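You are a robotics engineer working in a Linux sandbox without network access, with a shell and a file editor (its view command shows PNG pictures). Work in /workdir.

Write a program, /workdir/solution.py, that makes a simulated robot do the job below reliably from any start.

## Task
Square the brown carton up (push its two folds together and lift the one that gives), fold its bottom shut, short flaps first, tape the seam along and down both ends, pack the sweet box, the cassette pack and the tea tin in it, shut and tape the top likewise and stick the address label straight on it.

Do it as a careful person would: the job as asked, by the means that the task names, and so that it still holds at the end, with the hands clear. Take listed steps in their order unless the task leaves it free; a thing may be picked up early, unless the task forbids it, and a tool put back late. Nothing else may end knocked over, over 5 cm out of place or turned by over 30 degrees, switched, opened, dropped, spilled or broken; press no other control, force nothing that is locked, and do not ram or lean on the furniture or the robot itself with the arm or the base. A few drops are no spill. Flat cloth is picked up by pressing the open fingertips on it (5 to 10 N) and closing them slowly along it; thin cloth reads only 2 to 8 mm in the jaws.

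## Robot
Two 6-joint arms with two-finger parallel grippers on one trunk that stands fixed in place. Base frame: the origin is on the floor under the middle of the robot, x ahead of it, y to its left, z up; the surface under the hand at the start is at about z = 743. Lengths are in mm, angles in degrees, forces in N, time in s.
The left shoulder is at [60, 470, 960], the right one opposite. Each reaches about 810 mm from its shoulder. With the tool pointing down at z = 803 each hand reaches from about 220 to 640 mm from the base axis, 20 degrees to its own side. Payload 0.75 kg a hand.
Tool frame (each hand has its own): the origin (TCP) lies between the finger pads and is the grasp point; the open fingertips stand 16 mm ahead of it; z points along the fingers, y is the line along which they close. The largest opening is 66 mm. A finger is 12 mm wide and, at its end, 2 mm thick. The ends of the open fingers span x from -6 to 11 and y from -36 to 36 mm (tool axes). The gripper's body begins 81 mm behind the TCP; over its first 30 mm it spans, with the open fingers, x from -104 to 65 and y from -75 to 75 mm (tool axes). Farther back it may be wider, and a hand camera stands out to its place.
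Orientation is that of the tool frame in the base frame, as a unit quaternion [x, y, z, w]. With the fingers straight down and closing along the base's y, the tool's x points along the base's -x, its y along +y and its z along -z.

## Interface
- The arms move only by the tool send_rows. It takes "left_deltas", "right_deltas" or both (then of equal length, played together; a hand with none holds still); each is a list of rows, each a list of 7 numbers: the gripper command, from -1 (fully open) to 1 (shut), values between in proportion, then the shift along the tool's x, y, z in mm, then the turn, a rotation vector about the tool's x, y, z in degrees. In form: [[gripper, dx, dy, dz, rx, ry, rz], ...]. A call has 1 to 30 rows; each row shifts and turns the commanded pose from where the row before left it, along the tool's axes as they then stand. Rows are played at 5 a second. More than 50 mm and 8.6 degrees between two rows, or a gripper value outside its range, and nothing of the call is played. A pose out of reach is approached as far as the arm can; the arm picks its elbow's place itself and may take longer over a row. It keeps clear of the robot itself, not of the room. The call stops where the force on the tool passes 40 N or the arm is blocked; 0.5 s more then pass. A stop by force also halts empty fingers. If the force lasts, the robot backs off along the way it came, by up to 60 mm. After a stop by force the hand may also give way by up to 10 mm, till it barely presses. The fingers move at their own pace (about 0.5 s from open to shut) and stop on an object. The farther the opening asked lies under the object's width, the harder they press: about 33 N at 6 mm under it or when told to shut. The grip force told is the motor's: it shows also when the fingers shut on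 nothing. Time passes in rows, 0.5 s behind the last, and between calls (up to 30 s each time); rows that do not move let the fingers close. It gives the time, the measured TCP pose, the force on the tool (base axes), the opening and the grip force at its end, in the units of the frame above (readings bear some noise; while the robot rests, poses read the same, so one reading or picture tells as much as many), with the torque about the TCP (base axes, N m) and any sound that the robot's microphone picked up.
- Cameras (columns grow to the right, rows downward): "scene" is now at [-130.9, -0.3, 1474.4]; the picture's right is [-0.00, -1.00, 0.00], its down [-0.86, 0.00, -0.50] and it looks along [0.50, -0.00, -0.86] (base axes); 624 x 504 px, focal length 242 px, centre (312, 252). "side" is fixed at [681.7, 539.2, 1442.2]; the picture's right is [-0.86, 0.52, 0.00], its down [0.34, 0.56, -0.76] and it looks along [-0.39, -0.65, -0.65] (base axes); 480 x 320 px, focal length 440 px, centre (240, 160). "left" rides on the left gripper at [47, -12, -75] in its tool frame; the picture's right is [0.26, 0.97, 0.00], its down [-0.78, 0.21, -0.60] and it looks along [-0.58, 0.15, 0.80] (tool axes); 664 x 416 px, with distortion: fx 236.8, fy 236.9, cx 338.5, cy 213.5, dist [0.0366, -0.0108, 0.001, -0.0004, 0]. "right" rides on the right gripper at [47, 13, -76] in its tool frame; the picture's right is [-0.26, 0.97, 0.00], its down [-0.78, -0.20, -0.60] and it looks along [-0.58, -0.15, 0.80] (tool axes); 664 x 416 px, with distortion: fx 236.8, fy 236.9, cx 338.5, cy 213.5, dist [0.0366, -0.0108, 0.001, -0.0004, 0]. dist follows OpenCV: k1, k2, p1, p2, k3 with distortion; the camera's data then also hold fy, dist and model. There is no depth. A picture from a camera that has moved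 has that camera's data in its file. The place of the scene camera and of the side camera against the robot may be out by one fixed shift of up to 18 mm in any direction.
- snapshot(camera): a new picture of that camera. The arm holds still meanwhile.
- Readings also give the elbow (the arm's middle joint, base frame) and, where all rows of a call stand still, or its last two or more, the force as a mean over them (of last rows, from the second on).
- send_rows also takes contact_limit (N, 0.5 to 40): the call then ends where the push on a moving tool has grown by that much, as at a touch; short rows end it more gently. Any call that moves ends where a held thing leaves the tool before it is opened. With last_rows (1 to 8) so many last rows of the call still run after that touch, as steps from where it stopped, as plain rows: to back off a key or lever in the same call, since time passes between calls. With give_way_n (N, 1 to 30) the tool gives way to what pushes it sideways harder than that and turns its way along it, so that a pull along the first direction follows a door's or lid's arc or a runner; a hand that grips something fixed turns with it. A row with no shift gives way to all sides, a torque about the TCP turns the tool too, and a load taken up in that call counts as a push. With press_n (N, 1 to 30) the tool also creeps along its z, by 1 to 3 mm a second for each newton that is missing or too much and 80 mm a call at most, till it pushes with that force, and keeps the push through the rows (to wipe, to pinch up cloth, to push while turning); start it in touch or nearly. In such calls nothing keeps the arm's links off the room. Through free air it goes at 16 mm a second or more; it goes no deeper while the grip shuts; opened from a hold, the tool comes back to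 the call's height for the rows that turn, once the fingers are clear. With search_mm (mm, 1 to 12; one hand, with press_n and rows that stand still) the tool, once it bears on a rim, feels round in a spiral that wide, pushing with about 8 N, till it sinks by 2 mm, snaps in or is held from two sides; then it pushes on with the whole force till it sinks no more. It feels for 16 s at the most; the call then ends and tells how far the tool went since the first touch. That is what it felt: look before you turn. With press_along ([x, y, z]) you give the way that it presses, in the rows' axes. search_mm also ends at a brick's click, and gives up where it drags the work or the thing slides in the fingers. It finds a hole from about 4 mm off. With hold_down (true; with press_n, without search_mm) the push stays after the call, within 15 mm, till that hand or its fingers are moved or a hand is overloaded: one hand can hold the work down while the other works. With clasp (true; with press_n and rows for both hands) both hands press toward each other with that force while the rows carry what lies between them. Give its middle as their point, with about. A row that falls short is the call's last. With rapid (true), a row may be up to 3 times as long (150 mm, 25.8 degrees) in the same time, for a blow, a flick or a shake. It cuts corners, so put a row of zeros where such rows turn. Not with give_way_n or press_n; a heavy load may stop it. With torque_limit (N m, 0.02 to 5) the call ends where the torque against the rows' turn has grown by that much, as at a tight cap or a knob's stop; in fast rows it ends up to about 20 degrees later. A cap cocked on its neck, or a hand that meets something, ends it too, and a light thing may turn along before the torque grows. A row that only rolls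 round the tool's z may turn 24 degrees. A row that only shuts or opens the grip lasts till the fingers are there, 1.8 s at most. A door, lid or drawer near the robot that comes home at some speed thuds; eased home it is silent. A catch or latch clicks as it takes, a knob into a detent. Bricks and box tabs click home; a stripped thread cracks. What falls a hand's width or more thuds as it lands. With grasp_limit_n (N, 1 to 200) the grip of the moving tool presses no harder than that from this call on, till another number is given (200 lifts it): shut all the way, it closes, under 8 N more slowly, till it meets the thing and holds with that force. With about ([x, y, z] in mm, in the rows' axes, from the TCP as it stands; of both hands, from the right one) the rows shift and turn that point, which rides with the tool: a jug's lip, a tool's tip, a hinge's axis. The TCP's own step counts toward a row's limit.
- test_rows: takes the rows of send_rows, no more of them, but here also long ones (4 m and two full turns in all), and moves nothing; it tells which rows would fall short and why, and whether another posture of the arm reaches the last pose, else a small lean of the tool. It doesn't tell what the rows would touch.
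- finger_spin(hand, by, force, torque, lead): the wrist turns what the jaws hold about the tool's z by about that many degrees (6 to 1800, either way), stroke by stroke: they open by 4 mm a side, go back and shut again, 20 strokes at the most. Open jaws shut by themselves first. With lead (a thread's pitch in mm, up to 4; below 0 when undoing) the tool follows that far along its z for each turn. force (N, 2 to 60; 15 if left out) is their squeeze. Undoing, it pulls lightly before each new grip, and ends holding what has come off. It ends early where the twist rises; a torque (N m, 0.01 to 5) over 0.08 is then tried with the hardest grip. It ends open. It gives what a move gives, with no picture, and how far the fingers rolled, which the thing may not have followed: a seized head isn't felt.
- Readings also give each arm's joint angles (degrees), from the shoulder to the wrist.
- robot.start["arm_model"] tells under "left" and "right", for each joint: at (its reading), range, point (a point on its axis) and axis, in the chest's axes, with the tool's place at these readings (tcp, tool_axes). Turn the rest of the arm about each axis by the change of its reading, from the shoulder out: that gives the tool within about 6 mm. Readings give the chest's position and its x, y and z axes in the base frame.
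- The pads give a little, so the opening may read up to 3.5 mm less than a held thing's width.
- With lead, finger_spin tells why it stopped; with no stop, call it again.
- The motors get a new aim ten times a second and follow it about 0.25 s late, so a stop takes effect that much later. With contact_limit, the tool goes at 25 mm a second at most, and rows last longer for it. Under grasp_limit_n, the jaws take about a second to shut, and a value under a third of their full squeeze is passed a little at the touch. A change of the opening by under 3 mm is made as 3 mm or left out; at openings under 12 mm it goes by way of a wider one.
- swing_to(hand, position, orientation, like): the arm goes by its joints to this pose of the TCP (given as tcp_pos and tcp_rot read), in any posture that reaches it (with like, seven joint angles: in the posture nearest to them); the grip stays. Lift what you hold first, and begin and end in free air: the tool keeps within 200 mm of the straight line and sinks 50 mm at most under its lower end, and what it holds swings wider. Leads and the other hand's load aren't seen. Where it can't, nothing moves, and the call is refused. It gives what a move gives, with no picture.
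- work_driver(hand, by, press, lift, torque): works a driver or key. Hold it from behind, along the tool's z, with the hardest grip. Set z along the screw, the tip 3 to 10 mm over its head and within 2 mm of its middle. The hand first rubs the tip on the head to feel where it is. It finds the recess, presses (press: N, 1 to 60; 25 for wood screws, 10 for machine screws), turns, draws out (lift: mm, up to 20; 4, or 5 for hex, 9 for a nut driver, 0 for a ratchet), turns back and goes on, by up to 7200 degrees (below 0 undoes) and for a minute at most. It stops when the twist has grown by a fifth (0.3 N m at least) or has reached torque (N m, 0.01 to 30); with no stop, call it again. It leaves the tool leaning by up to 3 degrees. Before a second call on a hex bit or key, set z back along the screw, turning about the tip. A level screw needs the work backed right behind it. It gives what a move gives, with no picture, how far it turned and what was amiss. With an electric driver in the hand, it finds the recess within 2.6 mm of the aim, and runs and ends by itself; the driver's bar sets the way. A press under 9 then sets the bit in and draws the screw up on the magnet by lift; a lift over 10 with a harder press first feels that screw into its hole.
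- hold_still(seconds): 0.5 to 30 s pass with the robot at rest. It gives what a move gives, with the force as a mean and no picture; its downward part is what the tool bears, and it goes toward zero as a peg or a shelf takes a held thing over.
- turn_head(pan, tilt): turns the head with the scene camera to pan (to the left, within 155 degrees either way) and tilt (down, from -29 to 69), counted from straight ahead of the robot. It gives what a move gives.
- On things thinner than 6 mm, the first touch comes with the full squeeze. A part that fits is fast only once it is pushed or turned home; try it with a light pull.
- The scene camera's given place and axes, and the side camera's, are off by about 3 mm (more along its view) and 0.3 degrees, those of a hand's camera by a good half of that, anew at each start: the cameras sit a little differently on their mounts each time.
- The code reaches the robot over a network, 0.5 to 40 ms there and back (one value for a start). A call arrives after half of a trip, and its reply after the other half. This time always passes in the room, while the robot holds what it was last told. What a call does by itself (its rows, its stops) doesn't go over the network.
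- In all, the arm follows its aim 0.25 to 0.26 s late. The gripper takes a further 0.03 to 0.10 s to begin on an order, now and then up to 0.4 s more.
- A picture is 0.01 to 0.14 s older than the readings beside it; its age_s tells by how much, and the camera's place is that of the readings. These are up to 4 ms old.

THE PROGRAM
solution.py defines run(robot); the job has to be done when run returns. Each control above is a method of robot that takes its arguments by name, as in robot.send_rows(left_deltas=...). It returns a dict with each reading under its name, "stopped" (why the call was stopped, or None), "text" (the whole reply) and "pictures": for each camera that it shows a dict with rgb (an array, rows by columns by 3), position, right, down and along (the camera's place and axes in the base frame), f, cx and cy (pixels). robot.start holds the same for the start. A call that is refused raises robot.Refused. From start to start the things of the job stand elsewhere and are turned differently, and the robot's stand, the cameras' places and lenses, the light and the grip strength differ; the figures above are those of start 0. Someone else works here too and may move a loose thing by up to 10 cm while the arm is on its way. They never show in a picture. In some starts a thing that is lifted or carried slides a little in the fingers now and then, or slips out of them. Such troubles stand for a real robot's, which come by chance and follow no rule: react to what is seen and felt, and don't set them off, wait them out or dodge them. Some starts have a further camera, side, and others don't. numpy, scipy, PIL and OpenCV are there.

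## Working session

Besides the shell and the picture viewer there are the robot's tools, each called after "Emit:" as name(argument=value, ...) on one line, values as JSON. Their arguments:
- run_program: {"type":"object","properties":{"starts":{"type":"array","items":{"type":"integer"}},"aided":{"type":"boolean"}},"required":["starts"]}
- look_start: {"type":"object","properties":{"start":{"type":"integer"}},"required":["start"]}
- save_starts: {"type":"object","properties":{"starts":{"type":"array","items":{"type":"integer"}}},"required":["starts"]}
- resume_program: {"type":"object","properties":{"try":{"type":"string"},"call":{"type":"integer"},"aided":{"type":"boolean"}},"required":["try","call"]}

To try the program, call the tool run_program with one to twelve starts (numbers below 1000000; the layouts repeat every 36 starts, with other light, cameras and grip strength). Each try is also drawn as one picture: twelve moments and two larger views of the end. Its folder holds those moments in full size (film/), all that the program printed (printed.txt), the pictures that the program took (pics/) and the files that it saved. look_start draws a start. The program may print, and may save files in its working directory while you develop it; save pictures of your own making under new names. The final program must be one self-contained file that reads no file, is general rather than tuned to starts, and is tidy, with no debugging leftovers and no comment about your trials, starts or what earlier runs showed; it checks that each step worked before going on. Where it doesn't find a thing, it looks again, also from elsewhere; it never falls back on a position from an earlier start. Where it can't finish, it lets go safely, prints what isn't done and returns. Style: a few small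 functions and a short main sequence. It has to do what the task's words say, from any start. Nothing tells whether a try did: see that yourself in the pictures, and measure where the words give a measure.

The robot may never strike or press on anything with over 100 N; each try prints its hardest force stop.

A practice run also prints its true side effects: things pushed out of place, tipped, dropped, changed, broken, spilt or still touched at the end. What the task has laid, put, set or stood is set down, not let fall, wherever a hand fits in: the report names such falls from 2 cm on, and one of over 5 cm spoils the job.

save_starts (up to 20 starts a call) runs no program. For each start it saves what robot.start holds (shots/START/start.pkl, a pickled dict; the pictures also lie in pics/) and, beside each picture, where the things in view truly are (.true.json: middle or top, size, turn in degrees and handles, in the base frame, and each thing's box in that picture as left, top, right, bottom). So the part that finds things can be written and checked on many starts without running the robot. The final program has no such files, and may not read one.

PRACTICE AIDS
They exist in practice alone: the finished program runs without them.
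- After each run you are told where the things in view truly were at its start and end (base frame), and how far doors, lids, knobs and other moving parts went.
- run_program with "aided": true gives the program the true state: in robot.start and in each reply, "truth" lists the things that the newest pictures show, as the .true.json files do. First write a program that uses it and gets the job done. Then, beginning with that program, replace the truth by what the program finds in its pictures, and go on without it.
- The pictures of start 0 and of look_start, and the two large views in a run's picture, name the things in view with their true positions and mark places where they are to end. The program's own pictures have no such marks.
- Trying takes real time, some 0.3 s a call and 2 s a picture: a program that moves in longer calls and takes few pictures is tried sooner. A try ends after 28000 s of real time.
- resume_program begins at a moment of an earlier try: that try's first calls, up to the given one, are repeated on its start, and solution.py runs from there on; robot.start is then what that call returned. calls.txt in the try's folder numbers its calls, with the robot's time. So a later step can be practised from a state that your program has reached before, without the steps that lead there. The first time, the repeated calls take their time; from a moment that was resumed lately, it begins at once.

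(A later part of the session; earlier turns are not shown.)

```bash
cd /workdir && cat src/p4_arms.py
```

```text
# ---------------------------------------------------------------- moving the arms

LAG = np.array([0.15, 0.47, 0.34, 0.14, 0.22, 0.19])    # how far each joint trails its command by friction, when unloaded
GIVE = np.array([0.39, 0.36, 0.2, 0.9, 0.25, 2.5])      # how far each gives way per N m
OWN_WEIGHT = 7.6 * UP, -136 * UP                        # what the arm has to lift of itself, and where in the tool frame
MARGIN = 25                                             # kept round the arms on free ways

# A pose of the tool, the force with which one of its points is to push, and the jaws' opening.
Aim = namedtuple("Aim", "T force point width", defaults=(ZERO, ZERO, None))
# What a hand holds, the tool's pose on it, its weight and, in the tool frame, balls that fill it, its middle and its top.
Load = namedtuple("Load", "name grip weight balls middle top")
NO_LOAD = Load(None, None, 0, np.zeros((0, 4)), ZERO, ZERO)


def load_of(name, grip):
    weight, body = (5, GUN_BALLS) if name == "tape gun" else (1, balls(3, *(CORNERS + UP) * GOODS[name] / 2 + UP * 12 * (CORNERS < 0)))
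    return Load(name, grip, weight, np.column_stack([apply(inv(grip), body[:, :3]), body[:, 3]]), apply(inv(grip), (20, 0, 29)), grip[2, :3])


class Arm:
    """An arm: where it is meant to be, and what its soft joints have to be told for that."""

    def __init__(self, hand, state, reading):
        self.hand, self.state, self.bias, self.load = hand, state, np.zeros(6), NO_LOAD
        self.width, self.exact = reading[hand + "_width"], False
        self.read(reading)
        self.meant, self.sent, self.sent_pose, self.way, self.force = self.joints, self.joints, self.told, np.zeros(6), ZERO

    def read(self, reading):
        self.joints = np.delete(np.array(reading[self.hand + "_joint angles"], float), 2)
        self.opening = reading[self.hand + "_width"]
        self.told = pose(reading[self.hand + "_tcp_pos"], Rotation.from_quat(reading[self.hand + "_tcp_rot"]).as_matrix())

    @property
    def q(self):
        return self.meant + self.state[self.hand]

    @property
    def aim(self):
        return forward(self.hand, self.q)

    @property
    def tool(self):
        """Where the tool truly is."""
        return forward(self.hand, self.joints + self.state[self.hand])

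    @property
    def excess(self):
        """How much higher the tool is than it is meant to be."""
        return np.clip((self.tool - self.aim)[2, 3], -9, 9)

    def posture(self, T):
        """The posture for a pose that is nearest to the present one."""
        options = [self.q + wrap(inverse(self.hand, T[None], bend)[0] - self.q) for bend in (1, -1)]
        return min(options, key=lambda q: norm(q - self.q) - 20 * min(leeway(q), 0))

    def balls(self, postures, width=None):
        return arm_balls(self.hand, postures, self.opening if width is None else width, self.load.balls)

    def command(self, q, force=ZERO, point=ZERO):
        """The joint command that takes the arm on to this posture, pushing with this force."""
        self.way = np.clip(self.way + (q - self.q) * 10, -1, 1)
        self.meant, self.force = q - self.state[self.hand], force
        sag = GIVE * (joint_torques(self.hand, q, *OWN_WEIGHT) + joint_torques(self.hand, q, UP * self.load.weight, self.load.middle))
        push, lag = GIVE * joint_torques(self.hand, q, force, point), (LAG + 0.42 * np.abs(sag)) * self.way
        return np.clip(self.meant + sag + push + lag + self.bias, LOWEST - 4, HIGHEST + 4)

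    def line(self, aim, count):
        """Commands and openings for a straight way in so many steps."""
        postures = inverse(self.hand, between(self.aim, aim.T, shares(count)), np.sign(self.q[4]))
        if leeway(postures) < -8 or np.abs(postures[0] - self.q).max() > 170:
            raise Failed(f"the {self.hand} arm does not reach")
        forces = self.force + np.outer(shares(count), aim.force - self.force)
        widths = np.linspace(self.width, self.width if aim.width is None else aim.width, count + 1)[1:]
        self.width = widths[-1]
        return [(self.command(q, force, aim.point), width) for q, force, width in zip(postures, forces, widths)]

    def row(self, sent, width):
        step = inv(self.sent_pose) @ forward(self.hand, sent)
        self.sent, self.sent_pose = sent, forward(self.hand, sent)
        return [float(v) for v in (np.clip(1 - width / 33, -1, 1), *step[:3, 3], *rotvec(step))]


def rows_needed(hand, a, b):
    return max(steps(forward(hand, a), forward(hand, b), 40, 6.5), int(np.abs(b - a).max() / 12) + 1)


def glide(a, b, step):
    """Postures from one to another, by about so many millimetres."""
    return a + np.outer(shares(int(np.abs((b - a) * [10, 10, 8, 4, 6, 4]).max() / step) + 1), b - a)


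def leeway(postures):
    """How near the joints come to their ends. The last degrees of a stretching elbow add little reach."""
    return min(((postures - LOWEST) / (1, 1, 2, 1, 1, 1)).min(), (HIGHEST - postures).min())


def dense(poses, length, angle):
    return np.concatenate([[poses[0]], *[between(A, B, shares(steps(A, B, length, angle))) for A, B in zip(poses, poses[1:])]])


class Arms:
    """Both arms, with straight moves and free ways round what obstacles() lists."""

    def __init__(self, robot, state, obstacles):
        self.robot, self.state, self.obstacles = robot, state, obstacles
        self.arm = {hand: Arm(hand, state, robot.start) for hand in SIDE}

    def __getitem__(self, hand):
        return self.arm[hand]

    def call(self, control, **arguments):
        """Gives why the call was stopped, where that does no harm."""
        try:
            reading = getattr(self.robot, control)(**arguments)
        except self.robot.Refused as refusal:
            raise Refused(str(refusal)) from None
        trouble = reading["stopped"] or next((key for key in reading if "out of reach" in key), None)
        for arm in self.arm.values():
            arm.read(reading)
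            if reading["stopped"] or trouble and arm.hand + "_deltas" in arguments:
                arm.sent, arm.sent_pose, arm.exact = arm.joints, arm.told, False
        emptied = [hand for hand in SIDE if trouble and "the held thing left" in trouble and (f"({hand} hand)" in trouble or hand == arguments.get("hand"))]
        if trouble and not emptied:
            raise Failed(trouble)
        for hand, arm in self.arm.items():
            if arm.load.name and (hand in emptied or arm.opening < arm.width + 2):
                name, arm.load = arm.load.name, NO_LOAD
                raise Lost(name)
        return trouble

    def play(self, commands, **options):
        """Send the hands' lists of joint commands and openings as rows."""
        moments, last = [], {hand: self[hand].sent for hand in commands}
        for moment in zip(*commands.values()):
            moment = dict(zip(commands, moment))
            count = max(rows_needed(hand, last[hand], sent) for hand, (sent, _) in moment.items())
            moments += [{hand: (last[hand] + share * (sent - last[hand]), width) for hand, (sent, width) in moment.items()}
                        for share in shares(count)]
            last = {hand: sent for hand, (sent, _) in moment.items()}
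        for i in range(0, len(moments), 30):
            rows = {hand + "_deltas": [self[hand].row(*m[hand]) for m in moments[i:i + 30]] for hand in commands}
            stop = self.call("send_rows", **rows, **options)
            if stop:
                done = i + int(re.search(r"\d+", stop)[0])
                return self.play({hand: [m[hand] for m in moments[max(done - 1, 1):]] for hand in commands})

    def move(self, step=30, **paths):
        """Move one hand or both in straight lines, by so many millimetres a row."""
        commands = {hand: [] for hand in paths}
        for moment in zip(*paths.values()):
            count = max(steps(self[hand].aim, aim.T, step, 2 + step / 6) for hand, aim in zip(paths, moment))
            for hand, aim in zip(paths, moment):
                commands[hand] += self[hand].line(aim, count)
        self.play(commands)

    def follow(self, paths, **legs):
        """Run these legs of the hands' paths, each by so many millimetres a row. The leg "near" ends in free air."""
        for leg, step in legs.items():
            moves = {hand: path[leg] for hand, path in paths.items() if leg in path}
            self.move(step, **moves)
            if leg == "near":
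                self.learn(*moves)

    def grip(self, hand, width, force=200):
        self[hand].width = width
        self.play({hand: [(self[hand].sent, width)] * 2}, grasp_limit_n=force)

    def ease(self, hand):
        """Stop pushing, and let go of what is pinched."""
        arm = self[hand]
        if not arm.load.name and arm.width > 10:
            arm.width = max(arm.width, 50)
        self.play({hand: [(arm.command(arm.joints + self.state[hand]), arm.width)]})

    def wait(self, seconds):
        self.call("hold_still", seconds=seconds)

    def learn(self, *hands):
        """In free air: make up from now on for what the joints fall short by."""
        for hand in hands:
            self[hand].bias += 0.2 * np.clip(self[hand].meant - self[hand].joints, -1.5, 1.5)

    def room(self, hand, postures, parts):
        """For each posture and ball of an arm, the distance to the parts and to the other arm."""
        other = self[OTHER[hand]]
        (middles, radii), (places, sizes) = self[hand].balls(postures), other.balls([other.q])
        room = np.minimum(distance(middles, parts), (norm(middles[:, :, None] - places[0]) - sizes).min(2))
        return room - radii, middles

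    def rate(self, hand, path, parts, load=NO_LOAD):
        """How well an arm can follow a path (below 0: not at all), and its postures on the way."""
        aims = [aim for leg in path.values() for aim in leg]
        ratings, poses = [], dense([aim.T for aim in aims], 40, 15)
        for bend in (1, -1):
            postures = inverse(hand, poses, bend)
            rating = min(leeway(postures), 12)
            if rating > -6:
                swing = np.abs(np.diff(postures[:, 3], prepend=postures[0, 3])).max()
                middles, radii = arm_balls(hand, postures, max(aim.width or 0 for aim in aims), load.balls)
                height = (middles[..., 2] - radii)[:, :BODY_BALLS].min() - self.state["table"][3]
                rating = min(rating, (distance(middles, parts) - radii - 5).min() / 2, height, (90 - swing) / 5, np.abs(postures[:, 4]).min() - 5)
            ratings.append((rating - np.abs(postures[:, 3]).max() / 100, postures))
        return max(ratings, key=first)

    def choose(self, hand, paths, parts, load=NO_LOAD):
        """The best of some paths, earlier ones being liked better: its rating, the postures on it and the path."""
        return best_of((*self.rate(hand, path, parts, load), path) for path in paths)

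    def route(self, hand, goal):
        """Postures through which an arm gets to the goal without touching anything."""
        arm, parts, random = self[hand], self.obstacles(), np.random.default_rng(0)
        end_room, end_places = self.room(hand, np.array([arm.q, goal]), parts)

        def clear(a, b, margin):
            postures = glide(a, b, 25)
            room, places = self.room(hand, postures, parts)
            needed = np.where(norm(places[:, None] - end_places) < 130, end_room - 4, margin).min(1)
            tops = forward(hand, postures)[:, 2, :3] @ arm.load.top
            return (room >= np.minimum(needed, margin)).all() and tops.min() > -0.25

        if clear(arm.q, goal, MARGIN):
            return [goal]
        for margin in (MARGIN, MARGIN / 3):
            shifts = [UP * 70, UP * 150, UP * 250, *random.normal((-40, 0, 130), 90, (8, 3))]
            outs, ins = ([end, *[q for q in (shifted(hand, end, s) for s in shifts) if clear(end, q, margin)]]
                         for end in (arm.q, goal))
            ways = [[a, b] for a in outs for b in ins]
            for _ in range(150):
                a, b = random.choice(outs), random.choice(ins)
                ways.append([a, np.clip(random.normal((a + b) / 2 - [0, 20, 0, 0, 0, 0], 25), LOWEST, HIGHEST), b])
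            for way in sorted(ways, key=lambda way: norm(np.diff([arm.q, *way, goal], axis=0)).sum()):
                if all(clear(a, b, margin) for a, b in zip(way, way[1:])):
                    return [*way, goal]
        raise Failed(f"the {hand} arm finds no free way")

    def jump(self, hand, sent):
        """Go to a nearby command by the joints. Unlike rows this gets through a straight wrist, and leaves no doubt where the command is."""
        arm, T = self[hand], forward(hand, sent)
        try:
            self.call("swing_to", hand=hand, position=T[:3, 3].tolist(), like=np.insert(sent, 2, 0).tolist(),
                      orientation=Rotation.from_matrix(T[:3, :3]).as_quat().tolist())
            arm.sent, arm.sent_pose, arm.exact = sent, T, True
        except Refused:
            self.play({hand: [(sent, arm.width)]})

    def swing(self, hand, goals, step=40):
        """Move an arm through some postures."""
        arm, rows = self[hand], []
        for a, b in zip([arm.q, *goals], goals):
            commands = [(arm.command(q), arm.width) for q in glide(a, b, step)]
            for straight, group in itertools.groupby(commands, lambda command: abs(command[0][4]) < 10):
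                if straight:
                    self.play({hand: rows})
                    rows = []
                    for sent, _ in list(group)[::-8][::-1]:
                        self.jump(hand, sent)
                else:
                    rows += group
        self.play({hand: rows})

    def travel(self, hand, goal, width=None):
        """Take an arm to a posture by a free way."""
        arm = self[hand]
        if width is not None and width < arm.width:
            self.grip(hand, width)
        self.swing(hand, self.route(hand, goal), 25 if arm.load.weight else 40)
        if not arm.exact:
            self.jump(hand, arm.sent)
        self.learn(hand)
        if width is not None and width > arm.width:
            self.grip(hand, width)
```

```bash
cd /workdir && cat src/p5_cell.py
```

```text
# ---------------------------------------------------------------- what is known of the work

PARK = np.array([-10, -35, 125, 0, 70, 0.0])
SURVEY = np.array([[0, -5, 105, 0, 80, 0], [0, -15, 115, 40, 80, -60], [5, 0, 135, 75, 65, 40], [25, 15, 90, 45, 70, 90],
                   [50, 30, 70, 0, 65, -100], [70, 0, 110, -20, 40, -10], [75, -10, 138, -70, 45, 60],
                   [10, -15, 140, -100, -45, -90.0]])
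# Where the things are looked for: the middle of a region, its half sizes, and their turns.
ANYWHERE = (490, -170), (310, 690)
REGIONS = {"sweet box": (*ANYWHERE, range(0, 180, 10)), "cassette pack": (*ANYWHERE, range(0, 180, 10)), "tea tin": (*ANYWHERE, [0]),
           "tape gun": (*ANYWHERE, range(-180, 180, 8)), "feeder": (*ANYWHERE, range(-180, 1, 12)),
           "carton": ((450, -130), (220, 320), range(-135, -40, 3)), "leaflet": ((740, -170), (170, 430), range(-125, -43, 3)),
           "table": ((580, -190), (140, 370), range(-116, -45, 2))}
THINGS = [name for name in REGIONS if name != "table"]
STANCES = [(True, False), (False, False), (True, True), (False, True)]      # by quarter turns: the carton lies, it is flipped
UNSEEN = [block(pose((520, 0, 750), rot(Y * 36)), (0, -900, 0), (200, 300, 335)), block(pose(), (0, -2000, 0), (2000, 2000, 830))]


def grid(x, y, step):
    """Level shifts of up to so much either way."""
    return np.array([(*place, 0) for place in itertools.product(*(np.arange(-(r // step), r // step + 1) * step for r in (x, y)))], float)


class Cell:
    """The table and the things on it. Their state is x, y, turn and height; that of the arms and cameras is their error."""

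    def __init__(self, robot):
        self.robot = robot
        self.errors = {name: np.zeros(6) for name in ("left", "right", "left camera", "right camera", "scene camera")}
        self.state = {name: np.zeros(6) for name in self.errors}
        self.state.update(table=np.array([550, -200, -90, 741.0]), square=np.array([2.0]), flaps=np.zeros(4), slip=np.zeros(6))
        self.lying, self.flipped, self.taped, self.toppled, self.wood, self.views = True, False, False, {}, None, []
        self.arms = Arms(robot, self.state, self.obstacles)

    def spot(self, place):
        x, y, turned, height = (*place, 0)[:4]
        return pose((x, y, height + self.state["table"][3]), rot(UP * turned))

    def place(self, T):
        return np.array([*T[:2, 3], heading(T[:3, 0]), T[2, 3] - self.state["table"][3]])

    def frame(self, name):
        for arm in self.arms.arm.values():
            if arm.load.name == name:
                return arm.tool @ pose(self.state["slip"][:3], rot(self.state["slip"][3:])) @ inv(arm.load.grip)
        T, square = self.spot(self.state[name]), self.state["square"][0]
        if name != "carton":
            return T @ TOPPLED[name][self.toppled[name]] if self.toppled.get(name) else T
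        if self.lying:
            return T @ pose((WIDTH / 2 * cos(square), 0, WIDTH / 2 * sin(square) + CARD), rot(X * 90))
        return T @ pose(UP * (LID if self.flipped else STAND))

    def parts(self, name):
        if name == "plate":
            return [PLATE]
        if name == "table":
            return [block(self.spot(self.state[name][:3]), (-584, -346, -25), (584, 346, 0), self.wood)]
        if name == "carton":
            return carton_parts(self.frame(name), self.state["square"][0], None if self.taped else self.state["flaps"],
                                None if self.flipped else np.zeros(4))
        return gun_parts(self.frame(name), self.toppled.get(name)) if name == "tape gun" else SHAPES[name](self.frame(name))

    def obstacles(self, *but):
        if self.wood is None:
            return TRUNK + UNSEEN
        table, but = self.spot(self.state["table"][:3]), [*but, *[self.arms[hand].load.name for hand in SIDE]]
        walls = [block(table, (-900, 360, 0), (900, 900, 900)), block(table, (610, -346, 0), (900, 900, 900))]
        return TRUNK + walls + [part for name in REGIONS if name in self.state and name not in but for part in self.parts(name)]

    def snap(self, camera):
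        picture = self.robot.snapshot(camera=camera)["pictures"][camera]
        return View(camera, picture, *({hand: getattr(self.arms[hand], key) for hand in SIDE} for key in ("joints", "opening")))

    def fit(self, views, names, spreads, reaches=(4, 3, 2, 1.5)):
        priors = {name: (self.errors.get(name, self.state[name]), spread) for name, spread in spreads.items()}
        return fit_edges(views, self.state, lambda: [part for name in names for part in self.parts(name)],
                         priors, self.obstacles("table", *names), reaches)

    def score(self, views, name, shifts=ZERO[None], coarse=1):
        """How well a thing matches the pictures when it is moved by each of the shifts."""
        parts, others = self.parts(name), self.obstacles("table", name) if name in THINGS else [PLATE]
        blurs = [0.7 * coarse ** (1 if view.camera == "scene" else 3) for view in views]
        return norm(np.column_stack([match(view, self.state, parts, others, shifts, blur) for view, blur in zip(views, blurs)]))

    def scan(self, views, name, middle, size, turns, ground=()):
        """The places in a region where a thing matches the pictures best. Of many pictures, the first one makes the short list."""
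        state, found, region = self.state, [], grid(*size, 12)
        taken = np.array([ZERO, *[apply(self.frame(other), UP * 5) for other in THINGS if other in state and other != name]])
        height = state[name][3] if name in state else 0
        if ground:
            region = region[distance(apply(self.spot((*middle, 0, height)), region), ground) < 8]
        for turned in turns:
            state[name] = np.array([*middle, turned, height], float)
            shifts = region[distance(taken - region[:, None], self.parts(name)).min(1) > 4]
            rough = self.score(views if len(views) < 10 else views[:1], name, shifts, 2)
            short = np.argsort(-rough)[:40]
            shifts = (shifts[short, None] + 3 * CORNERS[::2] * (1, 1, 0)).reshape(-1, 3)
            scores = np.repeat(rough[short], 4) + self.score(views, name, shifts, 1.15)
            found.append((-scores.max(), state[name] + [*shifts[scores.argmax()], 0]))
        return [place for _, place in sorted(found, key=first)[:4]]

    def fit_best(self, views, name, guesses, spreads, reaches=(4, 3, 2, 1.5), doubt=0):
        """Fit a thing from some guesses of the first entry of spreads, and keep the best fit. One far from the first guess is doubted."""
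        before, key, fitted = {key: self.state[key] for key in spreads}, next(iter(spreads)), []
        for guess in guesses:
            self.state.update({key: np.array(value, float) for key, value in {**before, key: guess}.items()})
            self.fit(views, [name], spreads, reaches)
            trust = 1 - doubt * min(norm(self.state[key] - guesses[0]) / 60, 1)
            fitted.append((trust * self.score(views, name)[0], {key: self.state[key] for key in spreads}))
        score, best = max(fitted, key=first)
        self.state.update(best)
        return score

    def find(self, views, name, *region):
        """Search a region for a thing."""
        return self.fit_best(views, name, self.scan(views, name, *region), {name: (20, 20, 8, 0)})

    def track(self, views, name):
        """Search round the place where a thing is expected. The arms' errors may give a little, to be right just there."""
        expected, turns = self.state[name], np.array([0] if name == "tea tin" else [-14, -7, 0, 7, 14])
        spreads = {name: (12, 12, 5 * turns.any(), 0), **{view.camera: [0.15] * 6 for view in views if view.camera in SIDE}}
        if name == "carton" and self.state["square"][0] > 3 and not self.taped:
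            spreads.update(square=[0 if self.flipped else 4], flaps=[0 if self.lying else 6, 0] * 2)
        guesses = self.scan(views, name, expected[:2], (132, 132), expected[2] + turns)
        return self.fit_best(views, name, [expected, *guesses[:3]], spreads, (8, 5, 3, 2), 0.15)

    def track_opened(self, views):
        """Track the lying carton, which may have sprung back by any angle."""
        before = dict(self.state)

        def fitted(angle):
            self.state.update(before, square=np.array([angle], float))
            return self.track(views, "carton"), dict(self.state)

        score, best = best_of(map(fitted, (89, 75, 60, 47, 35, 23, 11)), 0.55, 100)
        self.state.update(best)
        return score

    def track_flaps(self, views, before):
        """Each flap is where it is expected, halfway there or where it was before."""
        for flap in np.flatnonzero(np.abs(self.state["flaps"] - before) > 25):
            flaps = self.state["flaps"]
            guesses = [flaps + share * (before - flaps) * (np.arange(4) == flap) for share in (0, 0.5, 1)]
            self.fit_best(views, "carton", guesses, {"flaps": [8] * 4}, (6, 3), 0.04)

    def tucked_angle(self, flap):
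        """How far a short flap is folded in. Between the upright long ones it shows so little that only its own edges tell."""
        wall = list(carton_walls(self.frame("carton"), self.state["square"][0]))[flap]
        others = [part for part in self.parts("carton") if not np.allclose(part.T, carton_flap(*wall, self.state["flaps"][flap]).T)]

        def score(view, own):
            ends = stroke_ends(own, *seen_strokes(view, self.state, own, others))
            return len(ends) and edge_score(view, view.project(self.state, ends), 1 if view.camera == "scene" else 2).sum() / (len(ends) + 3)

        return max(range(0, 115, 3), key=lambda angle: (300 - abs(angle - 90)) * sum(score(view, [carton_flap(*wall, angle)]) for view in self.views))

    def find_mount(self, hand, views):
        """Find how a hand's camera sits on it, by where it shows the open fingers."""
        view = View(hand, dict(views[0].picture, rgb=np.mean([view.rgb for view in views], 0)), views[0].joints, views[0].widths)
        view.mask, edges = np.ones(view.rgb.shape[:2], np.uint8), np.vstack([FINGER_EDGES, FINGER_EDGES * (1, -1, 1)])
        fingers = [Part(forward(hand, view.joints[hand] + self.state[hand]), np.full(3, 0.1), edges, None)]
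        ends = apply(inv(view.place(self.state)), stroke_ends(fingers, *seen_strokes(view, self.state, fingers)))

        def score(shifts):
            return edge_score(view, view.pixels(ends - shifts[:, None, None]), 1).mean(1) - (norm(shifts / (1, 1, 2)) / 12) ** 2

        self.state[hand + " camera"][:3] += search(score, ZERO, (1.5, 1.5, 3))
        fit_edges([view], self.state, lambda: fingers, {hand + " camera": (ZERO, (1.2, 1.2, 2.4))}, (), (3, 2))

    def align(self, hand, views):
        """Find roughly by how much an arm's joints are misread."""
        parts = [part for name in THINGS for part in self.parts(name)]
        for blur, spread in ((5, 2.5), (2.5, 1)):
            strokes = [stroke_ends(parts, *seen_strokes(view, self.state, parts, TRUNK, 6 * blur)) for view in views]

            def score(errors):
                total = np.zeros(len(errors))
                for view, ends in zip(views, strokes):
                    places = forward(hand, view.joints[hand] + errors) @ inv(forward(hand, view.joints[hand])) @ view.told
                    uv = view.pixels(apply(inv(places), ends[::len(ends) // 100 + 1].reshape(-1, 3)))
                    total += edge_score(view, uv.reshape(len(errors), -1, 2, 2), blur).sum(1)
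                return total

            self.state[hand] = search(score, self.state[hand], spread * np.array([0.6, 0.5, 0.5, 1, 1, 1]))

    def calibrate(self, views):
        """Find the things. Then fit them, the table's height and the errors of the arms and cameras to all pictures at once."""
        self.wood = tuple(np.median(sample(views[0].rgb, views[0].project(self.state, (520, -200, 740) + grid(150, 400, 20))), 0))
        for name, region in REGIONS.items():
            self.find(views[:1], name, *region)
        places = {name: (20, 20, 5 * (name != "tea tin"), 0) for name in THINGS}
        places.update({"table": (0, 0, 0, 10), "scene camera": [9] * 3 + [0.3] * 3})
        self.fit(views[:1], [*THINGS, "plate"], places, (6, 4, 3, 2))
        for hand in SIDE:
            own = [view for view in views if view.camera == hand]
            self.find_mount(hand, own)
            self.align(hand, own)
            places.update({hand: (1.5, 0.7, 0.7, 3, 3, 3), hand + " camera": [0] * 3 + [0.2] * 3})
        self.fit(views, [*THINGS, "plate"], places, (12, 10, 8, 5, 4))
        for name in THINGS:
            if name == "carton" or self.score(views, name)[0] < 0.6:
                self.find(views, name, *REGIONS[name])
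        self.find(views[:1], "table", *REGIONS["table"])
        met = self.fit(views, [*THINGS, "plate"], places, (5, 3, 2))
        self.errors = {name: self.state[name].copy() for name in self.errors}
        return met.mean()

    def survey(self):
        """Look at the table with the head and, from many sides, with both hands."""
        self.arms.call("turn_head", pan=-10, tilt=52)
        for hand in SIDE:
            self.arms.travel(hand, PARK, 66)
        views = [self.snap("scene")]
        for hand in SIDE:
            for posture in SURVEY:
                self.arms.travel(hand, posture)
                views.append(self.snap(hand))
            self.arms.travel(hand, PARK)
        if self.calibrate(views) < 0.15:
            raise Failed("the things on the table are not made out")

    def locate(self, name, *hands):
        """Look where a thing is now, with the head and these hands. On the dark plate it shows but faintly."""
        self.views, expected = [self.snap(camera) for camera in ("scene", *hands)], self.state[name]
        opened = name == "carton" and self.lying and self.state["square"][0] > 3
        score = self.track_opened(self.views) if opened else self.track(self.views, name)
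        if score < (0.1 if expected[3] > 50 and norm(self.state[name] - expected) < 12 else 0.25):
            self.state[name] = expected
            raise Lost(name)

    def seek(self, views, name):
        """Search the table and the robot's plate for a thing that may have fallen."""
        found, turns = [], range(0, 180, 15) if name in GOODS else self.state[name][2] + np.arange(-48, 49, 6)
        regions = {0: ANYWHERE, PLATE_TOP - self.state["table"][3]: ((30, 0), (140, 380))}
        for toppled, height in itertools.product([None, *TOPPLED.get(name, ())], regions if name in GOODS else [0]):
            self.toppled[name], self.state[name] = toppled, np.array([0, 0, 0, height])
            score = self.find(views, name, *regions[height], range(0, 360, 8) if name == "tape gun" else turns, [PLATE, *self.parts("table")])
            found.append((score * (0.93 if toppled else 1), toppled, self.state[name]))
        score, self.toppled[name], self.state[name] = max(found, key=first)
        if name in GOODS and distance(apply(self.spot(self.state[name]), UP * 5), self.parts("carton")) < 4:
            self.state[name][3] = 9
        return score

    def rolled(self, stances):
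        """Look whether the carton has come to rest in the last of these stances, or has stayed behind in another one."""
        views, before, taped = [self.snap(camera) for camera in ("scene", *SIDE)], dict(self.state), self.taped

        def assume(stance, state):
            (self.lying, self.flipped), self.taped = stance, taped and stance == stances[0]
            self.state.update(state)

        def fitted(stance):
            assume(stance, before)
            return self.track(views, "carton") + 0.09 * (stance == stances[-1]), stance, dict(self.state)

        assume(*max(map(fitted, stances), key=first)[1:])
        return (self.lying, self.flipped) == stances[-1]

    def tape_gaps(self):
        """How far from the seam's middle, along it and on down the ends, the newest pictures show no tape. It is redder than the card."""
        B, way = self.frame("carton"), np.arange(-END - 52, END + 53, 2)
        down, seen = np.maximum(np.abs(way) - END, 0), np.abs(np.abs(way) - END) < 9
        points = np.stack(np.broadcast_arrays(np.clip(way, -END, END), np.c_[[-12, 12, -50, -38, 38, 50]], LID - down), -1)
        for view in self.views:
            uv, eye = view.project(self.state, apply(B, points)), inv(B) @ view.place(self.state)
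            red = np.log(sample(view.blurred(0.7), uv)) @ (2, 0, -2)
            in_sight = sample(view.clear(self.state), uv)[2:].any(0) & ((down == 0) | (np.sign(way) * eye[0, 3] > END))
            seen |= in_sight & (red[:2].min(0) - red[2:].max(0) > 0.2)
        return np.abs(way[~seen])

    def locate_held(self, hand):
        """Look how the load sits in a hand."""
        self.track_held([self.snap(camera) for camera in (hand, "scene")], self.arms[hand])

    def track_held(self, views, arm):
        name, slides, guesses = arm.load.name, grid(21, 21, 3)[:, [0, 2, 1]], [np.zeros(6)]
        for pitch in (-4, 0, 4):
            self.state["slip"][4] = pitch
            scores = self.score(views[:1], name, slides @ arm.tool[:3, :3].T, 1.8) * (1 - norm(slides) / 200)
            guesses.append([*slides[scores.argmax()], 0, pitch, 0])
        self.fit_best(views, name, guesses, {"slip": (3, 1, 3, 1, 1.5, 1), arm.hand: [0.15] * 6}, (12, 8, 5, 3), 0.3)
        arm.load = load_of(name, inv(self.frame(name)) @ arm.tool)
        self.state["slip"] = np.zeros(6)
```

```bash
cd /workdir && cat src/p6_ways.py
```

```text
# ---------------------------------------------------------------- the hands' paths
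# A path is a dict of legs, each a list of aims. These functions give the paths that a hand may take for one step.
# B is the carton's pose, with x along its seam and z up; F is the place on the table under it.

TIP, PAD = np.array([9.0, 0, 16]), np.array([2.0, 0, 16])       # the fingers' end: its edge under the camera, its middle


def raised(T, height):
    return pose(UP * height) @ T


def pointing(azimuth, lean):
    """The fingers point down, but by so much toward the azimuth, with the hand's camera beneath."""
    return rot(UP * azimuth) @ rot(Y * (180 - lean))


def touch(B, place, R, force=ZERO, width=None, point=TIP):
    return Aim(B @ pose(place - R @ point, R), B[:3, :3] @ force, point, width)


def drag_paths(start, goal, hand, alone=False):
    """Draw the flat carton over the table under the fingertips. One hand alone leads it; it takes both to turn it."""
    way = apply(inv(start), goal[:3, 3])
    holds = ((0, 35), (10, 14), (0, 30, -30, 55)) if hand == "left" else ([0], (10, 14), (180, 140, 90, 270))
    for back, lean, azimuth in itertools.product(*holds):
        spot = X * 50 + way / norm(way / (80, 45, 1) + 1e-6) if alone else X * (-90 if hand == "left" else 95) - Y * back

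        def aim(F, height, push=0):
            return touch(F, spot + UP * (height + np.interp(spot[0], (-110, 40), (7, 12))), pointing(azimuth, lean), -UP * push, 0, PAD)

        yield {"near": [aim(start, 45), aim(start, 12)], "feel": [aim(start, 0, push) for push in (0, 5, 10, 10)],
               "carry": [aim(F, -1, 7) for F in (start, goal)], "leave": [aim(goal, 3), aim(goal, 45)]}


def drag_legs(start, goal):
    """Which hands draw the flat carton from where to where. The left one leads it only into the reach of the right one."""
    halfway = pose(apply(goal, X * 30) - apply(start, X * 30)) @ start
    handed = pose((halfway[0, 3], 15, start[2, 3]), start[:3, :3]) if start[1, 3] > 50 else start
    legs = [(["left"], start, handed), (["right"], handed, halfway)]
    return [leg for leg in legs if steps(*leg[1:], 30, 1) > 1] + [(SIDE, halfway, goal)]


def square_paths(F, hand, squeeze=0, level=11, opened=0):
    """Push the folds together and lift the right one in an arc; then draw it far past square, as the card springs back.

    While the push is hard, the left fingers stand edgewise, so that they do not wedge in between the layers."""
    for sway, way in itertools.product((0, 12), (1, -1)):
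        def aim(u, height, tilt, force=ZERO):
            spin = np.interp(tilt, (26, 38), (90, 0)) * (hand == "left")
            R = rot(X * sway) @ axes((SIDE[hand] * sin(tilt), 0, -cos(tilt)), (sin(spin), -way * cos(spin), 0))
            width, point = (0, (2 + 5 * sin(spin), -2 * way * cos(spin), 16)) if hand == "left" else (66, (2, -33 * way, 12))
            return touch(F, (u, 0, height), R, force, width, np.array(point, float))

        def by_fold(gap, above, push=0):
            return aim(LENGTH / 2 + WIDTH * cos(opened) + gap, max(level + above, WIDTH * sin(opened) + above / 2), 17, -X * push)

        def arc(angle):
            angle = max(angle, opened + 3)
            fold = np.array([LENGTH + WIDTH * cos(angle), 0, WIDTH * sin(angle)])
            force = np.interp(angle, (8, 25, 50), (squeeze + 4, 13, 6)) * unit(fold)
            if hand == "left":
                return aim(-107, 1, np.interp(angle, (10, 95), (20, 49)), force * X - 2 * UP)
            return aim(fold[0] - 108, fold[2], 18.5 - angle / 10, -force)

        def over(angle, push, above=0):
            return aim(112 + WIDTH * cos(angle), 14 + WIDTH * sin(angle) + above, -5, -(UP + X / 4) * push)

        if hand == "left":
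            path = {"near": [aim(-123, 60, 20), aim(-123, 14, 20)], "feel": [aim(-123, 2, 20, -UP * push) for push in (0, 5, 10, 10)],
                    "touch": [aim(u, 1, 20, X * squeeze * (u > -110) - 2 * UP) for u in (-123, -123, -111, -109, -109, -109)],
                    "pop": [aim(-108, 1, tilt, X * squeeze - 2 * UP) for tilt in (20, 20, 18, 16, 18, 20, 23, 25, 23, 20)]}
            rest = {"leave": [aim(-112, 3, 46), aim(-150, 45, 46), aim(-215, 105, 46)]}
        else:
            path = {"near": [by_fold(18, 50), by_fold(14, 6)],
                    "feel": [aim(274, 3.5, 17, -UP * push) if opened < 15 else by_fold(14, 6) for push in (0, 5, 10, 10)],
                    "touch": [*[by_fold(gap, 0) for gap in (12, 9, 1)], *[by_fold(0, 0, squeeze)] * 3], "pop": [by_fold(0, 14, squeeze)] * 10}
            rest = {"press": [aim(122, 146, 10, -9 * UP - 4 * X), aim(122, 160, -2, -9 * UP - 2 * X)],
                    "over": [*[over(a, 9) for a in (90, 100, 110, 120)], over(120, 5, -29)], "back": [over(120, 0, -18), over(118, 0, 62)]}
        yield {**path, "start": [arc(15), arc(25), arc(36)], "lift": [arc(50), arc(65), arc(85)], **rest}


def clasp(poses, side, spot, width, squeeze, attitude):
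    """Press on an end wall of the carton through a list of its poses; attitude(B) is the hand's, in the carton's axes."""
    def aim(B, gap, force=0):
        return touch(B, (-side * (END + gap), *spot), attitude(B), side * X * force, width, PAD)

    start, end = poses[0], poses[-1]
    return {"touch": [aim(start, 22), aim(start, 8), aim(start, 0), aim(start, 0, squeeze)],
            "carry": [aim(B, 0, squeeze) for B in [*dense(poses, 25, 7), end]], "leave": [aim(end, 0), aim(end, 6), aim(end, 22)]}


def roll_paths(B, F, flipped, hand):
    """Lift the carton, roll it about its seam and stand it at F. The fingertips only grip when nearly square on it.

    The left ones are close together, so that both of the right ones come to bear and the carton cannot pivot."""
    angle, spot = (-180, -22) if B[2, 2] > 0.5 else (-90, 22 if flipped else -8)
    lifted, end = raised(B, F[2, 3] + 185 - B[2, 3]), raised(F, 185) @ turn(X * 180 * (angle == -180))
    poses = [B, lifted, lifted @ turn(X * angle / 2), end, raised(end, (LID if flipped else STAND) - 185)]
    for roll in (0, -15, 15, -30, 30):
        R = rot(X * (angle + roll)) @ axes(SIDE[hand] * X, -UP)
        yield clasp(poses, SIDE[hand], (0, spot), 26 if hand == "left" else 66, 17 if flipped else 14,
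                    lambda B: R @ rot(Y * -10 * (B[2, :3] @ R[:, 0])))


def slide_paths(poses, hand):
    """Slide the standing carton between the backs of the shut fingers."""
    side = SIDE[hand]
    for sway, way in itertools.product((0, -20, 20, -40, 45), (1, -1)):
        R = rot(X * sway) @ axes((side * sin(32), 0, -cos(32)), -way * Y)
        yield clasp(poses, side, (-52, 20), 0, 4, lambda B: R)


def flap_point(u, side, angle, radius, off):
    """A point by a long flap that is folded inward by the angle, so far off its middle plane to the outside."""
    return u, side * (HINGE[1] - radius * sin(angle) + off * cos(angle)), 53 + radius * cos(angle) + off * sin(angle)


def flare_paths(B, hand, _):
    """Fold a long flap outward."""
    side = SIDE[hand]
    legs = {"fold": [(0, 115, -22), (0, 55, -22), *[(-angle, 52, -4) for angle in range(0, 109, 18)]], "leave": [(-60, 52, -25), (-10, 115, -25)]}
    for lean, azimuth in itertools.product((30, 42), (0, -25, 25)):
        R = pointing(90 - 90 * side + azimuth, lean)
        yield {leg: [touch(B, flap_point(-8 * side, side, *point), R, width=0) for point in arc] for leg, arc in legs.items()}


SHORT_ARC = [(-35, 60), (-5, 55), (20, 42), (35, 22), (38, -2)]     # inward and upward from a short flap's hinge


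def tuck_paths(B, hand, _):
    """Fold a short flap of the empty carton right in and pinch it to its wall, so that it stays down."""
    side, push = SIDE[hand], 5 if hand == "left" else 2
    legs = {"fold": [*[(*point, 66) for point in (*SHORT_ARC, (33, -15), (26, -27))], (22, -27, 50), (18, -27, 35), (14, -27, 16)],
            "leave": [(18, -27, 35), (26, -27, 66), (33, -15, 66), (38, 0, 66), (10, 105, 66)]}
    for tilt in (10, 20, 0, 25):
        R = rot(-Y * side * tilt) @ pointing(90, 25)
        yield {leg: [touch(B, (side * (inward - HINGE[0]), 45, 49 + up), R, -UP * push * (width < 60), width, 16 * UP - Y * side * width / 2)
                     for inward, up, width in points] for leg, points in legs.items()}


def shut_paths(B, hand, flaps):
    """Both hands fold the short flaps. The left one straddles the far long flap and pinches it over them for the right one to press."""
    for lean, azimuth in itertools.product((45, 55, 35), (0, 15, -15)) if hand == "left" else ():
        def aim(inward, up, tilt, width=66, back=0):
            R = rot(X * tilt) @ pointing(azimuth, lean)
            place = np.array([inward - HINGE[0], 33 - flaps[FAR] / 4, 49 + up]) - R[:, 2] * back
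            return touch(B, place, R, width=width, point=TIP - Y * (width / 2 + 1))

        pinch, out = [aim(*SHORT_ARC[-1], 50, width) for width in (66, 55, 44, 33, 22, 22, 22, 22)], [aim(38, 3, 50, 36, 80)] * 3
        yield {"fold": [*[aim(*point, 0.8 * flaps[FAR]) for point in SHORT_ARC], *pinch, aim(38, 3, 50, 36), *out], "leave": out}
    for lean, azimuth in itertools.product((35, 45, 28), (160, 135, 180)) if hand == "right" else ():
        def aim(*place, push=0):
            return touch(B, place, pointing(azimuth, lean), -UP * push, 0)

        short, over = [aim(HINGE[0] - inward, -15, 49 + up) for inward, up in SHORT_ARC], [aim(75, -20, 140), aim(50, 46, 140), *[aim(50, 40, 75)] * 3]
        yield {"fold": [*short, *short[-1:] * 5, *over, aim(50, 38, LID), aim(50, 38, LID, push=14)],
               "leave": [aim(50, 38, LID + up) for up in (10, 50, 85)]}


def fold_paths(B, hand, flaps):
    """Both hands fold the long flaps, pushing against each other. A hand whose flap is far ahead backs the carton's wall instead."""
    angle = flaps[FAR if hand == "left" else NEAR]
    legs = {"fold": [(angle, 53, 32, 0), *[(a, 53, 3, 0) for a in np.linspace(angle, 50, 5)], (70, 53, 3, 6), (88, 53, 2, 12)],
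            "leave": [(75, 53, 5, 0), (45, 53, 12, 0), (35, 53, 75, 0)]}
    if angle > flaps[LONG].min() + 30:
        legs = {"fold": [(0, -12, 32, 0), *[(0, -12, 2, 0)] * 7], "leave": [(0, up, 32, 0) for up in (-12, 60)]}
    for leans, azimuth in itertools.product([(60, 45), (50, 45), (60, 53)], (-40, -25, -55) if hand == "left" else (115, 135, 90)):
        yield {leg: [touch(B, flap_point(0, SIDE[hand], *point), pointing(azimuth, np.interp(point[0], (20, 70), leans)), -UP * push, 0)
                     for *point, push in arc] for leg, arc in legs.items()}


def hold_path(B):
    """The left hand comes down with a finger on either long flap. Once the tape holds them, it moves beside the seam."""
    legs = {"hold": [(-60, 26, 80, -35, 66, 0), (-60, 24, 38, -35, 66, 0), (-60, 8, 20, -35, 66, 2), (-60, 2, 3, -35, 66, 6),
                     (-60, 0, 3, -50, 66, 6), (-60, 0, 0, -50, 66, 14)],
            "press": [(-60, 0, 0, -50, 66, 14)],
            "aside": [(-60, 0, 9, -50, 66, 0), (-45, 58, 8, -55, 0, 0), (-45, 58, 0, -55, 0, 0), (-45, 58, 0, -55, 0, 18)]}
    return {leg: [touch(B, (u, v, LID + up), pointing(azimuth, 50), -UP * push, width) for u, v, up, azimuth, width, push in points]
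            for leg, points in legs.items()}


def shove_paths(G, goal):
    """Slide the tape gun over the table by its handle."""
    for x, lean, azimuth in itertools.product((-52, -125), (0, 15, -15, 30, -30), (0, 180)):
        aims = [touch(T, (x, -17.5, 12), pointing(azimuth, lean), point=PAD) for T in (raised(G, 65), G, goal, raised(goal, 65))]
        yield {"touch": [aim._replace(width=56) for aim in aims[:2]], "carry": aims[2:3], "leave": aims[3:]}


def righting_paths(G, roll, pitch):
    """Lay the fallen tape gun flat by its handle's end.

    On its edge, it is tipped past its balance. Upside down, it is reared on its roller and spun."""
    fallen = TOPPLED["tape gun"][roll, pitch]
    arc = [apply(turn(Y * angle, X * 165) @ fallen, (-135, -17.5, 28)) for angle in range(0, 66, 13)]
    for turned, lean, spin, way in itertools.product((0, -30, 30, -60, 60), (25, 10, 40, -5, 55, -20, 70), (0, 180), (1, -1)):
        start = pose((*arc[0][:2], max(arc[0][2], 22)), pointing(0, lean) @ rot(UP * spin))
        poses = [turn(-X * roll * share, Y * 28 * sin(roll)) @ start for share in (0, 0.25, 0.5)]
        if roll == 180:
            poses = [pose(place, rot(pointing(0, 25)[:, 2] * way * angle) @ start[:3, :3])
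                     for angle, places in ((0, arc), (90, arc[-1:]), (180, arc[::-1])) for place in places]
        poses = [start @ pose(UP * -55), start, *turn(UP * turned) @ [*poses, poses[-1] @ pose(UP * -55)]]
        aims = [Aim(G @ inv(fallen) @ T) for T in poses]
        yield {"touch": [aim._replace(width=56) for aim in aims[:2]], "carry": aims[2:-1], "leave": aims[-1:]}


def nudge_paths(F, way):
    """Push the feeder back by its front, beneath the label."""
    for azimuth in (90, 70, 110, 55, 125):
        def aim(y, push=0):
            return touch(F, (0, y - 50, 32), pointing(azimuth, 60), Y * push, 0)

        yield {"touch": [aim(-55), aim(-6)], "carry": [aim(0, 3), aim(way + 4, 7)], "leave": [aim(way - 55)]}


GUN_GRIP = pose((-56, -17.5, 24), axes((cos(50), 0, -sin(50)), UP))
GUN_HELD = pose((-56, -17.5, 24), axes((cos(39), 0, -sin(39)), UP))
CANT = 15       # the roller leans on its free end, which keeps the gun's side plate off the carton


def rolling(B, grip, u, down, face, slant, twist=0, push=0, v=0):
    """The roller bears on the carton so far along and below its top; face is -90 on the first end, 0 on top, 90 on the last.

    The gun slants by so much from the upright, and the hand is turned on by twist, as the gun yields in its grip."""
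    normal, travel = np.array([-sin(face), 0, cos(face)]), np.array([-cos(face), 0, -sin(face)])
    R = rot(-travel * CANT) @ axes(-Y, (sin(slant), 0, -cos(slant))) @ rot(X * twist / 2)
    T = B @ pose((u, v, LID - down) + 17.5 * normal, R) @ pose(-ROLLER) @ turn(-UP * twist, grip[:3, 3]) @ grip
    return Aim(T, B[:3, :3] @ (0.35 * travel - normal) * push, apply(inv(grip), ROLLER))


TAPING = {"near": [(END + 25, 20, -90, 12), (END + 22, 62, -90, 12)],
          "up": [(END + 2, 62, -90, 12), (END, 48, -90, 12, 8, 4), (END, 0, -90, 20, 8, 4), (END, 0, -45, 22, 6, 3),
                 (END - 10, 0, 0, 22, 4, 3), (80, 0, 0, 14, 2, 5), (55, 0, 0, 3, 0, 8), (30, 0, 0, 3, 0, 8)],
          "along": [(-95, 0, 0, 3, 0, 8), (-END - 4, 0, 0, 10, 0, 5), (-END - 10, -5, 45, 30, -2), (-END - 14, 27, 90, 66, -3, 0, -4)],
          "down": [(-END - 8, 27, 90, 66, -3, 0, -4), (-END, 26, 90, 66, -3, 4, -4), (-END + 2, 28, 90, 66, -4, 7, -4), (-END + 3, 61, 90, 61, -4, 7, -4)],
          "cut": [(-END, 63, 90, 42, -5, 3), (-END - 25, 58, 90, 46, -3), (-END - 30, -40, 90, 30)]}


def tape_path(B, grip):
    return {leg: [rolling(B, grip, *point) for point in points] for leg, points in TAPING.items()}


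def look_paths(B, hand):
    """Look at an end wall."""
    for lean, turned in itertools.product((15, 30, 0), (0, -25, 25, -45, 45)):
        R = pointing(90 - 90 * SIDE[hand] + turned, lean)
        yield {"at": [touch(B, (-SIDE[hand] * END, 0, LID + 10) + 75 * np.cross(UP, R[:, 1]), R, width=66)]}


def glance_paths(place, azimuth):
    """Look at a place from some way off."""
    for lean, turned in itertools.product((30, 10, 50, -15), (0, -25, 25)):
        yield {"at": [touch(pose(), place, pointing(azimuth + turned, lean), width=66, point=UP * 190)]}


# Where each of the goods is to stand in the carton (x, y, turn) and how the hand fits in with it (azimuth, lean).
PACKING = {"sweet box": (-25, 21, 8, [(0, 0)]), "cassette pack": (-30, -30, 8, [(0, 0)]), "tea tin": (72, -22, 0, [(0, 28), (180, -36)])}


def goods_grip(name, azimuth, lean, off_centre=0):
    """A low thing is held by the very fingertips, to keep the gripper's body high."""
    length, width, height = GOODS[name]
    return pose((off_centre * (width - length) * cos(azimuth), 0, max(height - 15, 32)), pointing(azimuth, lean)) @ pose(X * -2)


def jaws_for(name):
    return min(GOODS[name][1] + 22, 66) if name in GOODS else 56


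def pick_paths(name, T, grip):
    """Straight down or, where something is in that way, along the fingers."""
    alike = range(0, 360, {"tea tin": 30, "tape gun": 360}.get(name, 180))
    ends = [T] if T[2, 2] > 0.5 else [T, T @ turn(Y * 180, UP * GOODS[name][2] / 2)]
    poses = [P for P in (end @ turn(UP * angle) @ grip for end in ends for angle in alike) if abs(P[2, 1]) < 0.1 < -P[2, 2]]
    ways = [(P, UP) for P in poses] + [(P, P[:3, 2] / P[2, 2]) for P in poses if name in GOODS and P[2, 2] > -0.95]
    heights = range(55, -1, -11) if name in GOODS else (1, 0)
    return ({"at": [Aim(pose(way * height) @ P, width=jaws_for(name)) for height in heights]} for P, way in ways)


def packing_grips(name):
    return [goods_grip(name, *hold) for hold in PACKING[name][3]]


def pack_path(B, name, grip):
    """Into the middle of the carton's mouth, sideways and down onto its floor."""
    x, y, turned, _ = PACKING[name]
    places = [(0.6 * x, -25, 105), (0.7 * x, 0.6 * y, 45), (x, y, 25), (x, y, -35), (x, y, -47)]
    aims = [Aim(B @ pose(place, rot(UP * turned)) @ grip) for place in places]
    return {"lower": aims, "leave": aims[::-1]}


def label_aim(L, R, y, height, width):
    """The jaws lie over and under the near end of the label, whose middle is at L."""
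    return touch(L, (0, y, height), R, width=width, point=PAD - 9 * UP)


def label_grips():
    for azimuth, way in itertools.product((0, 25, -25, 50, -50, 75, -75), (1, -1)):
        yield rot(X * -29) @ rot(UP * azimuth) @ axes(Y, way * X)


def peel_path(feeder, R):
    L = feeder @ OFFERED
    return {"near": [label_aim(L, R, -80, 8, 26), label_aim(L, R, -68, 8, 26)], "touch": [label_aim(L, R, -35, 8, 26)],
            "lift": [label_aim(L, R, -35, 34, 0), label_aim(L, R, -43, 80, 0)]}


def lay_path(L, R):
    return {"lay": [label_aim(L, R, *place, 0) for place in ((-22, 80), (-22, 46), (-30, 29), (-34, 16), (-35, 10))],
            "leave": [label_aim(L, R, *place, 14) for place in ((-35, 15), (-35, 15), (-35, 15), (-68, 15), (-100, 45))]}


def smooth_paths(L):
    """Press the label's far end down, and all of it once the other hand has let go."""
    dabs = [(x, y, *dab) for y in (-30, 0, 30) for x in (-16, 16) for dab in ((8, 0), (0, 0), (0, 7), (0, 7), (8, 0))]
    legs = {"press": [(0, 25, 50, 0), (0, 25, 8, 0), (0, 25, 0, 0), (0, 25, 0, 7), (0, 25, 0, 7)], "dab": [(0, 25, 8, 0), *dabs, (16, 30, 50, 0)]}
    for lean, azimuth in itertools.product((25, 35, 45), (-90, -115, -65, -140, -40, -165, -15)):
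        yield {leg: [touch(L, place, pointing(azimuth, lean), -UP * push, 0) for *place, push in points] for leg, points in legs.items()}
```

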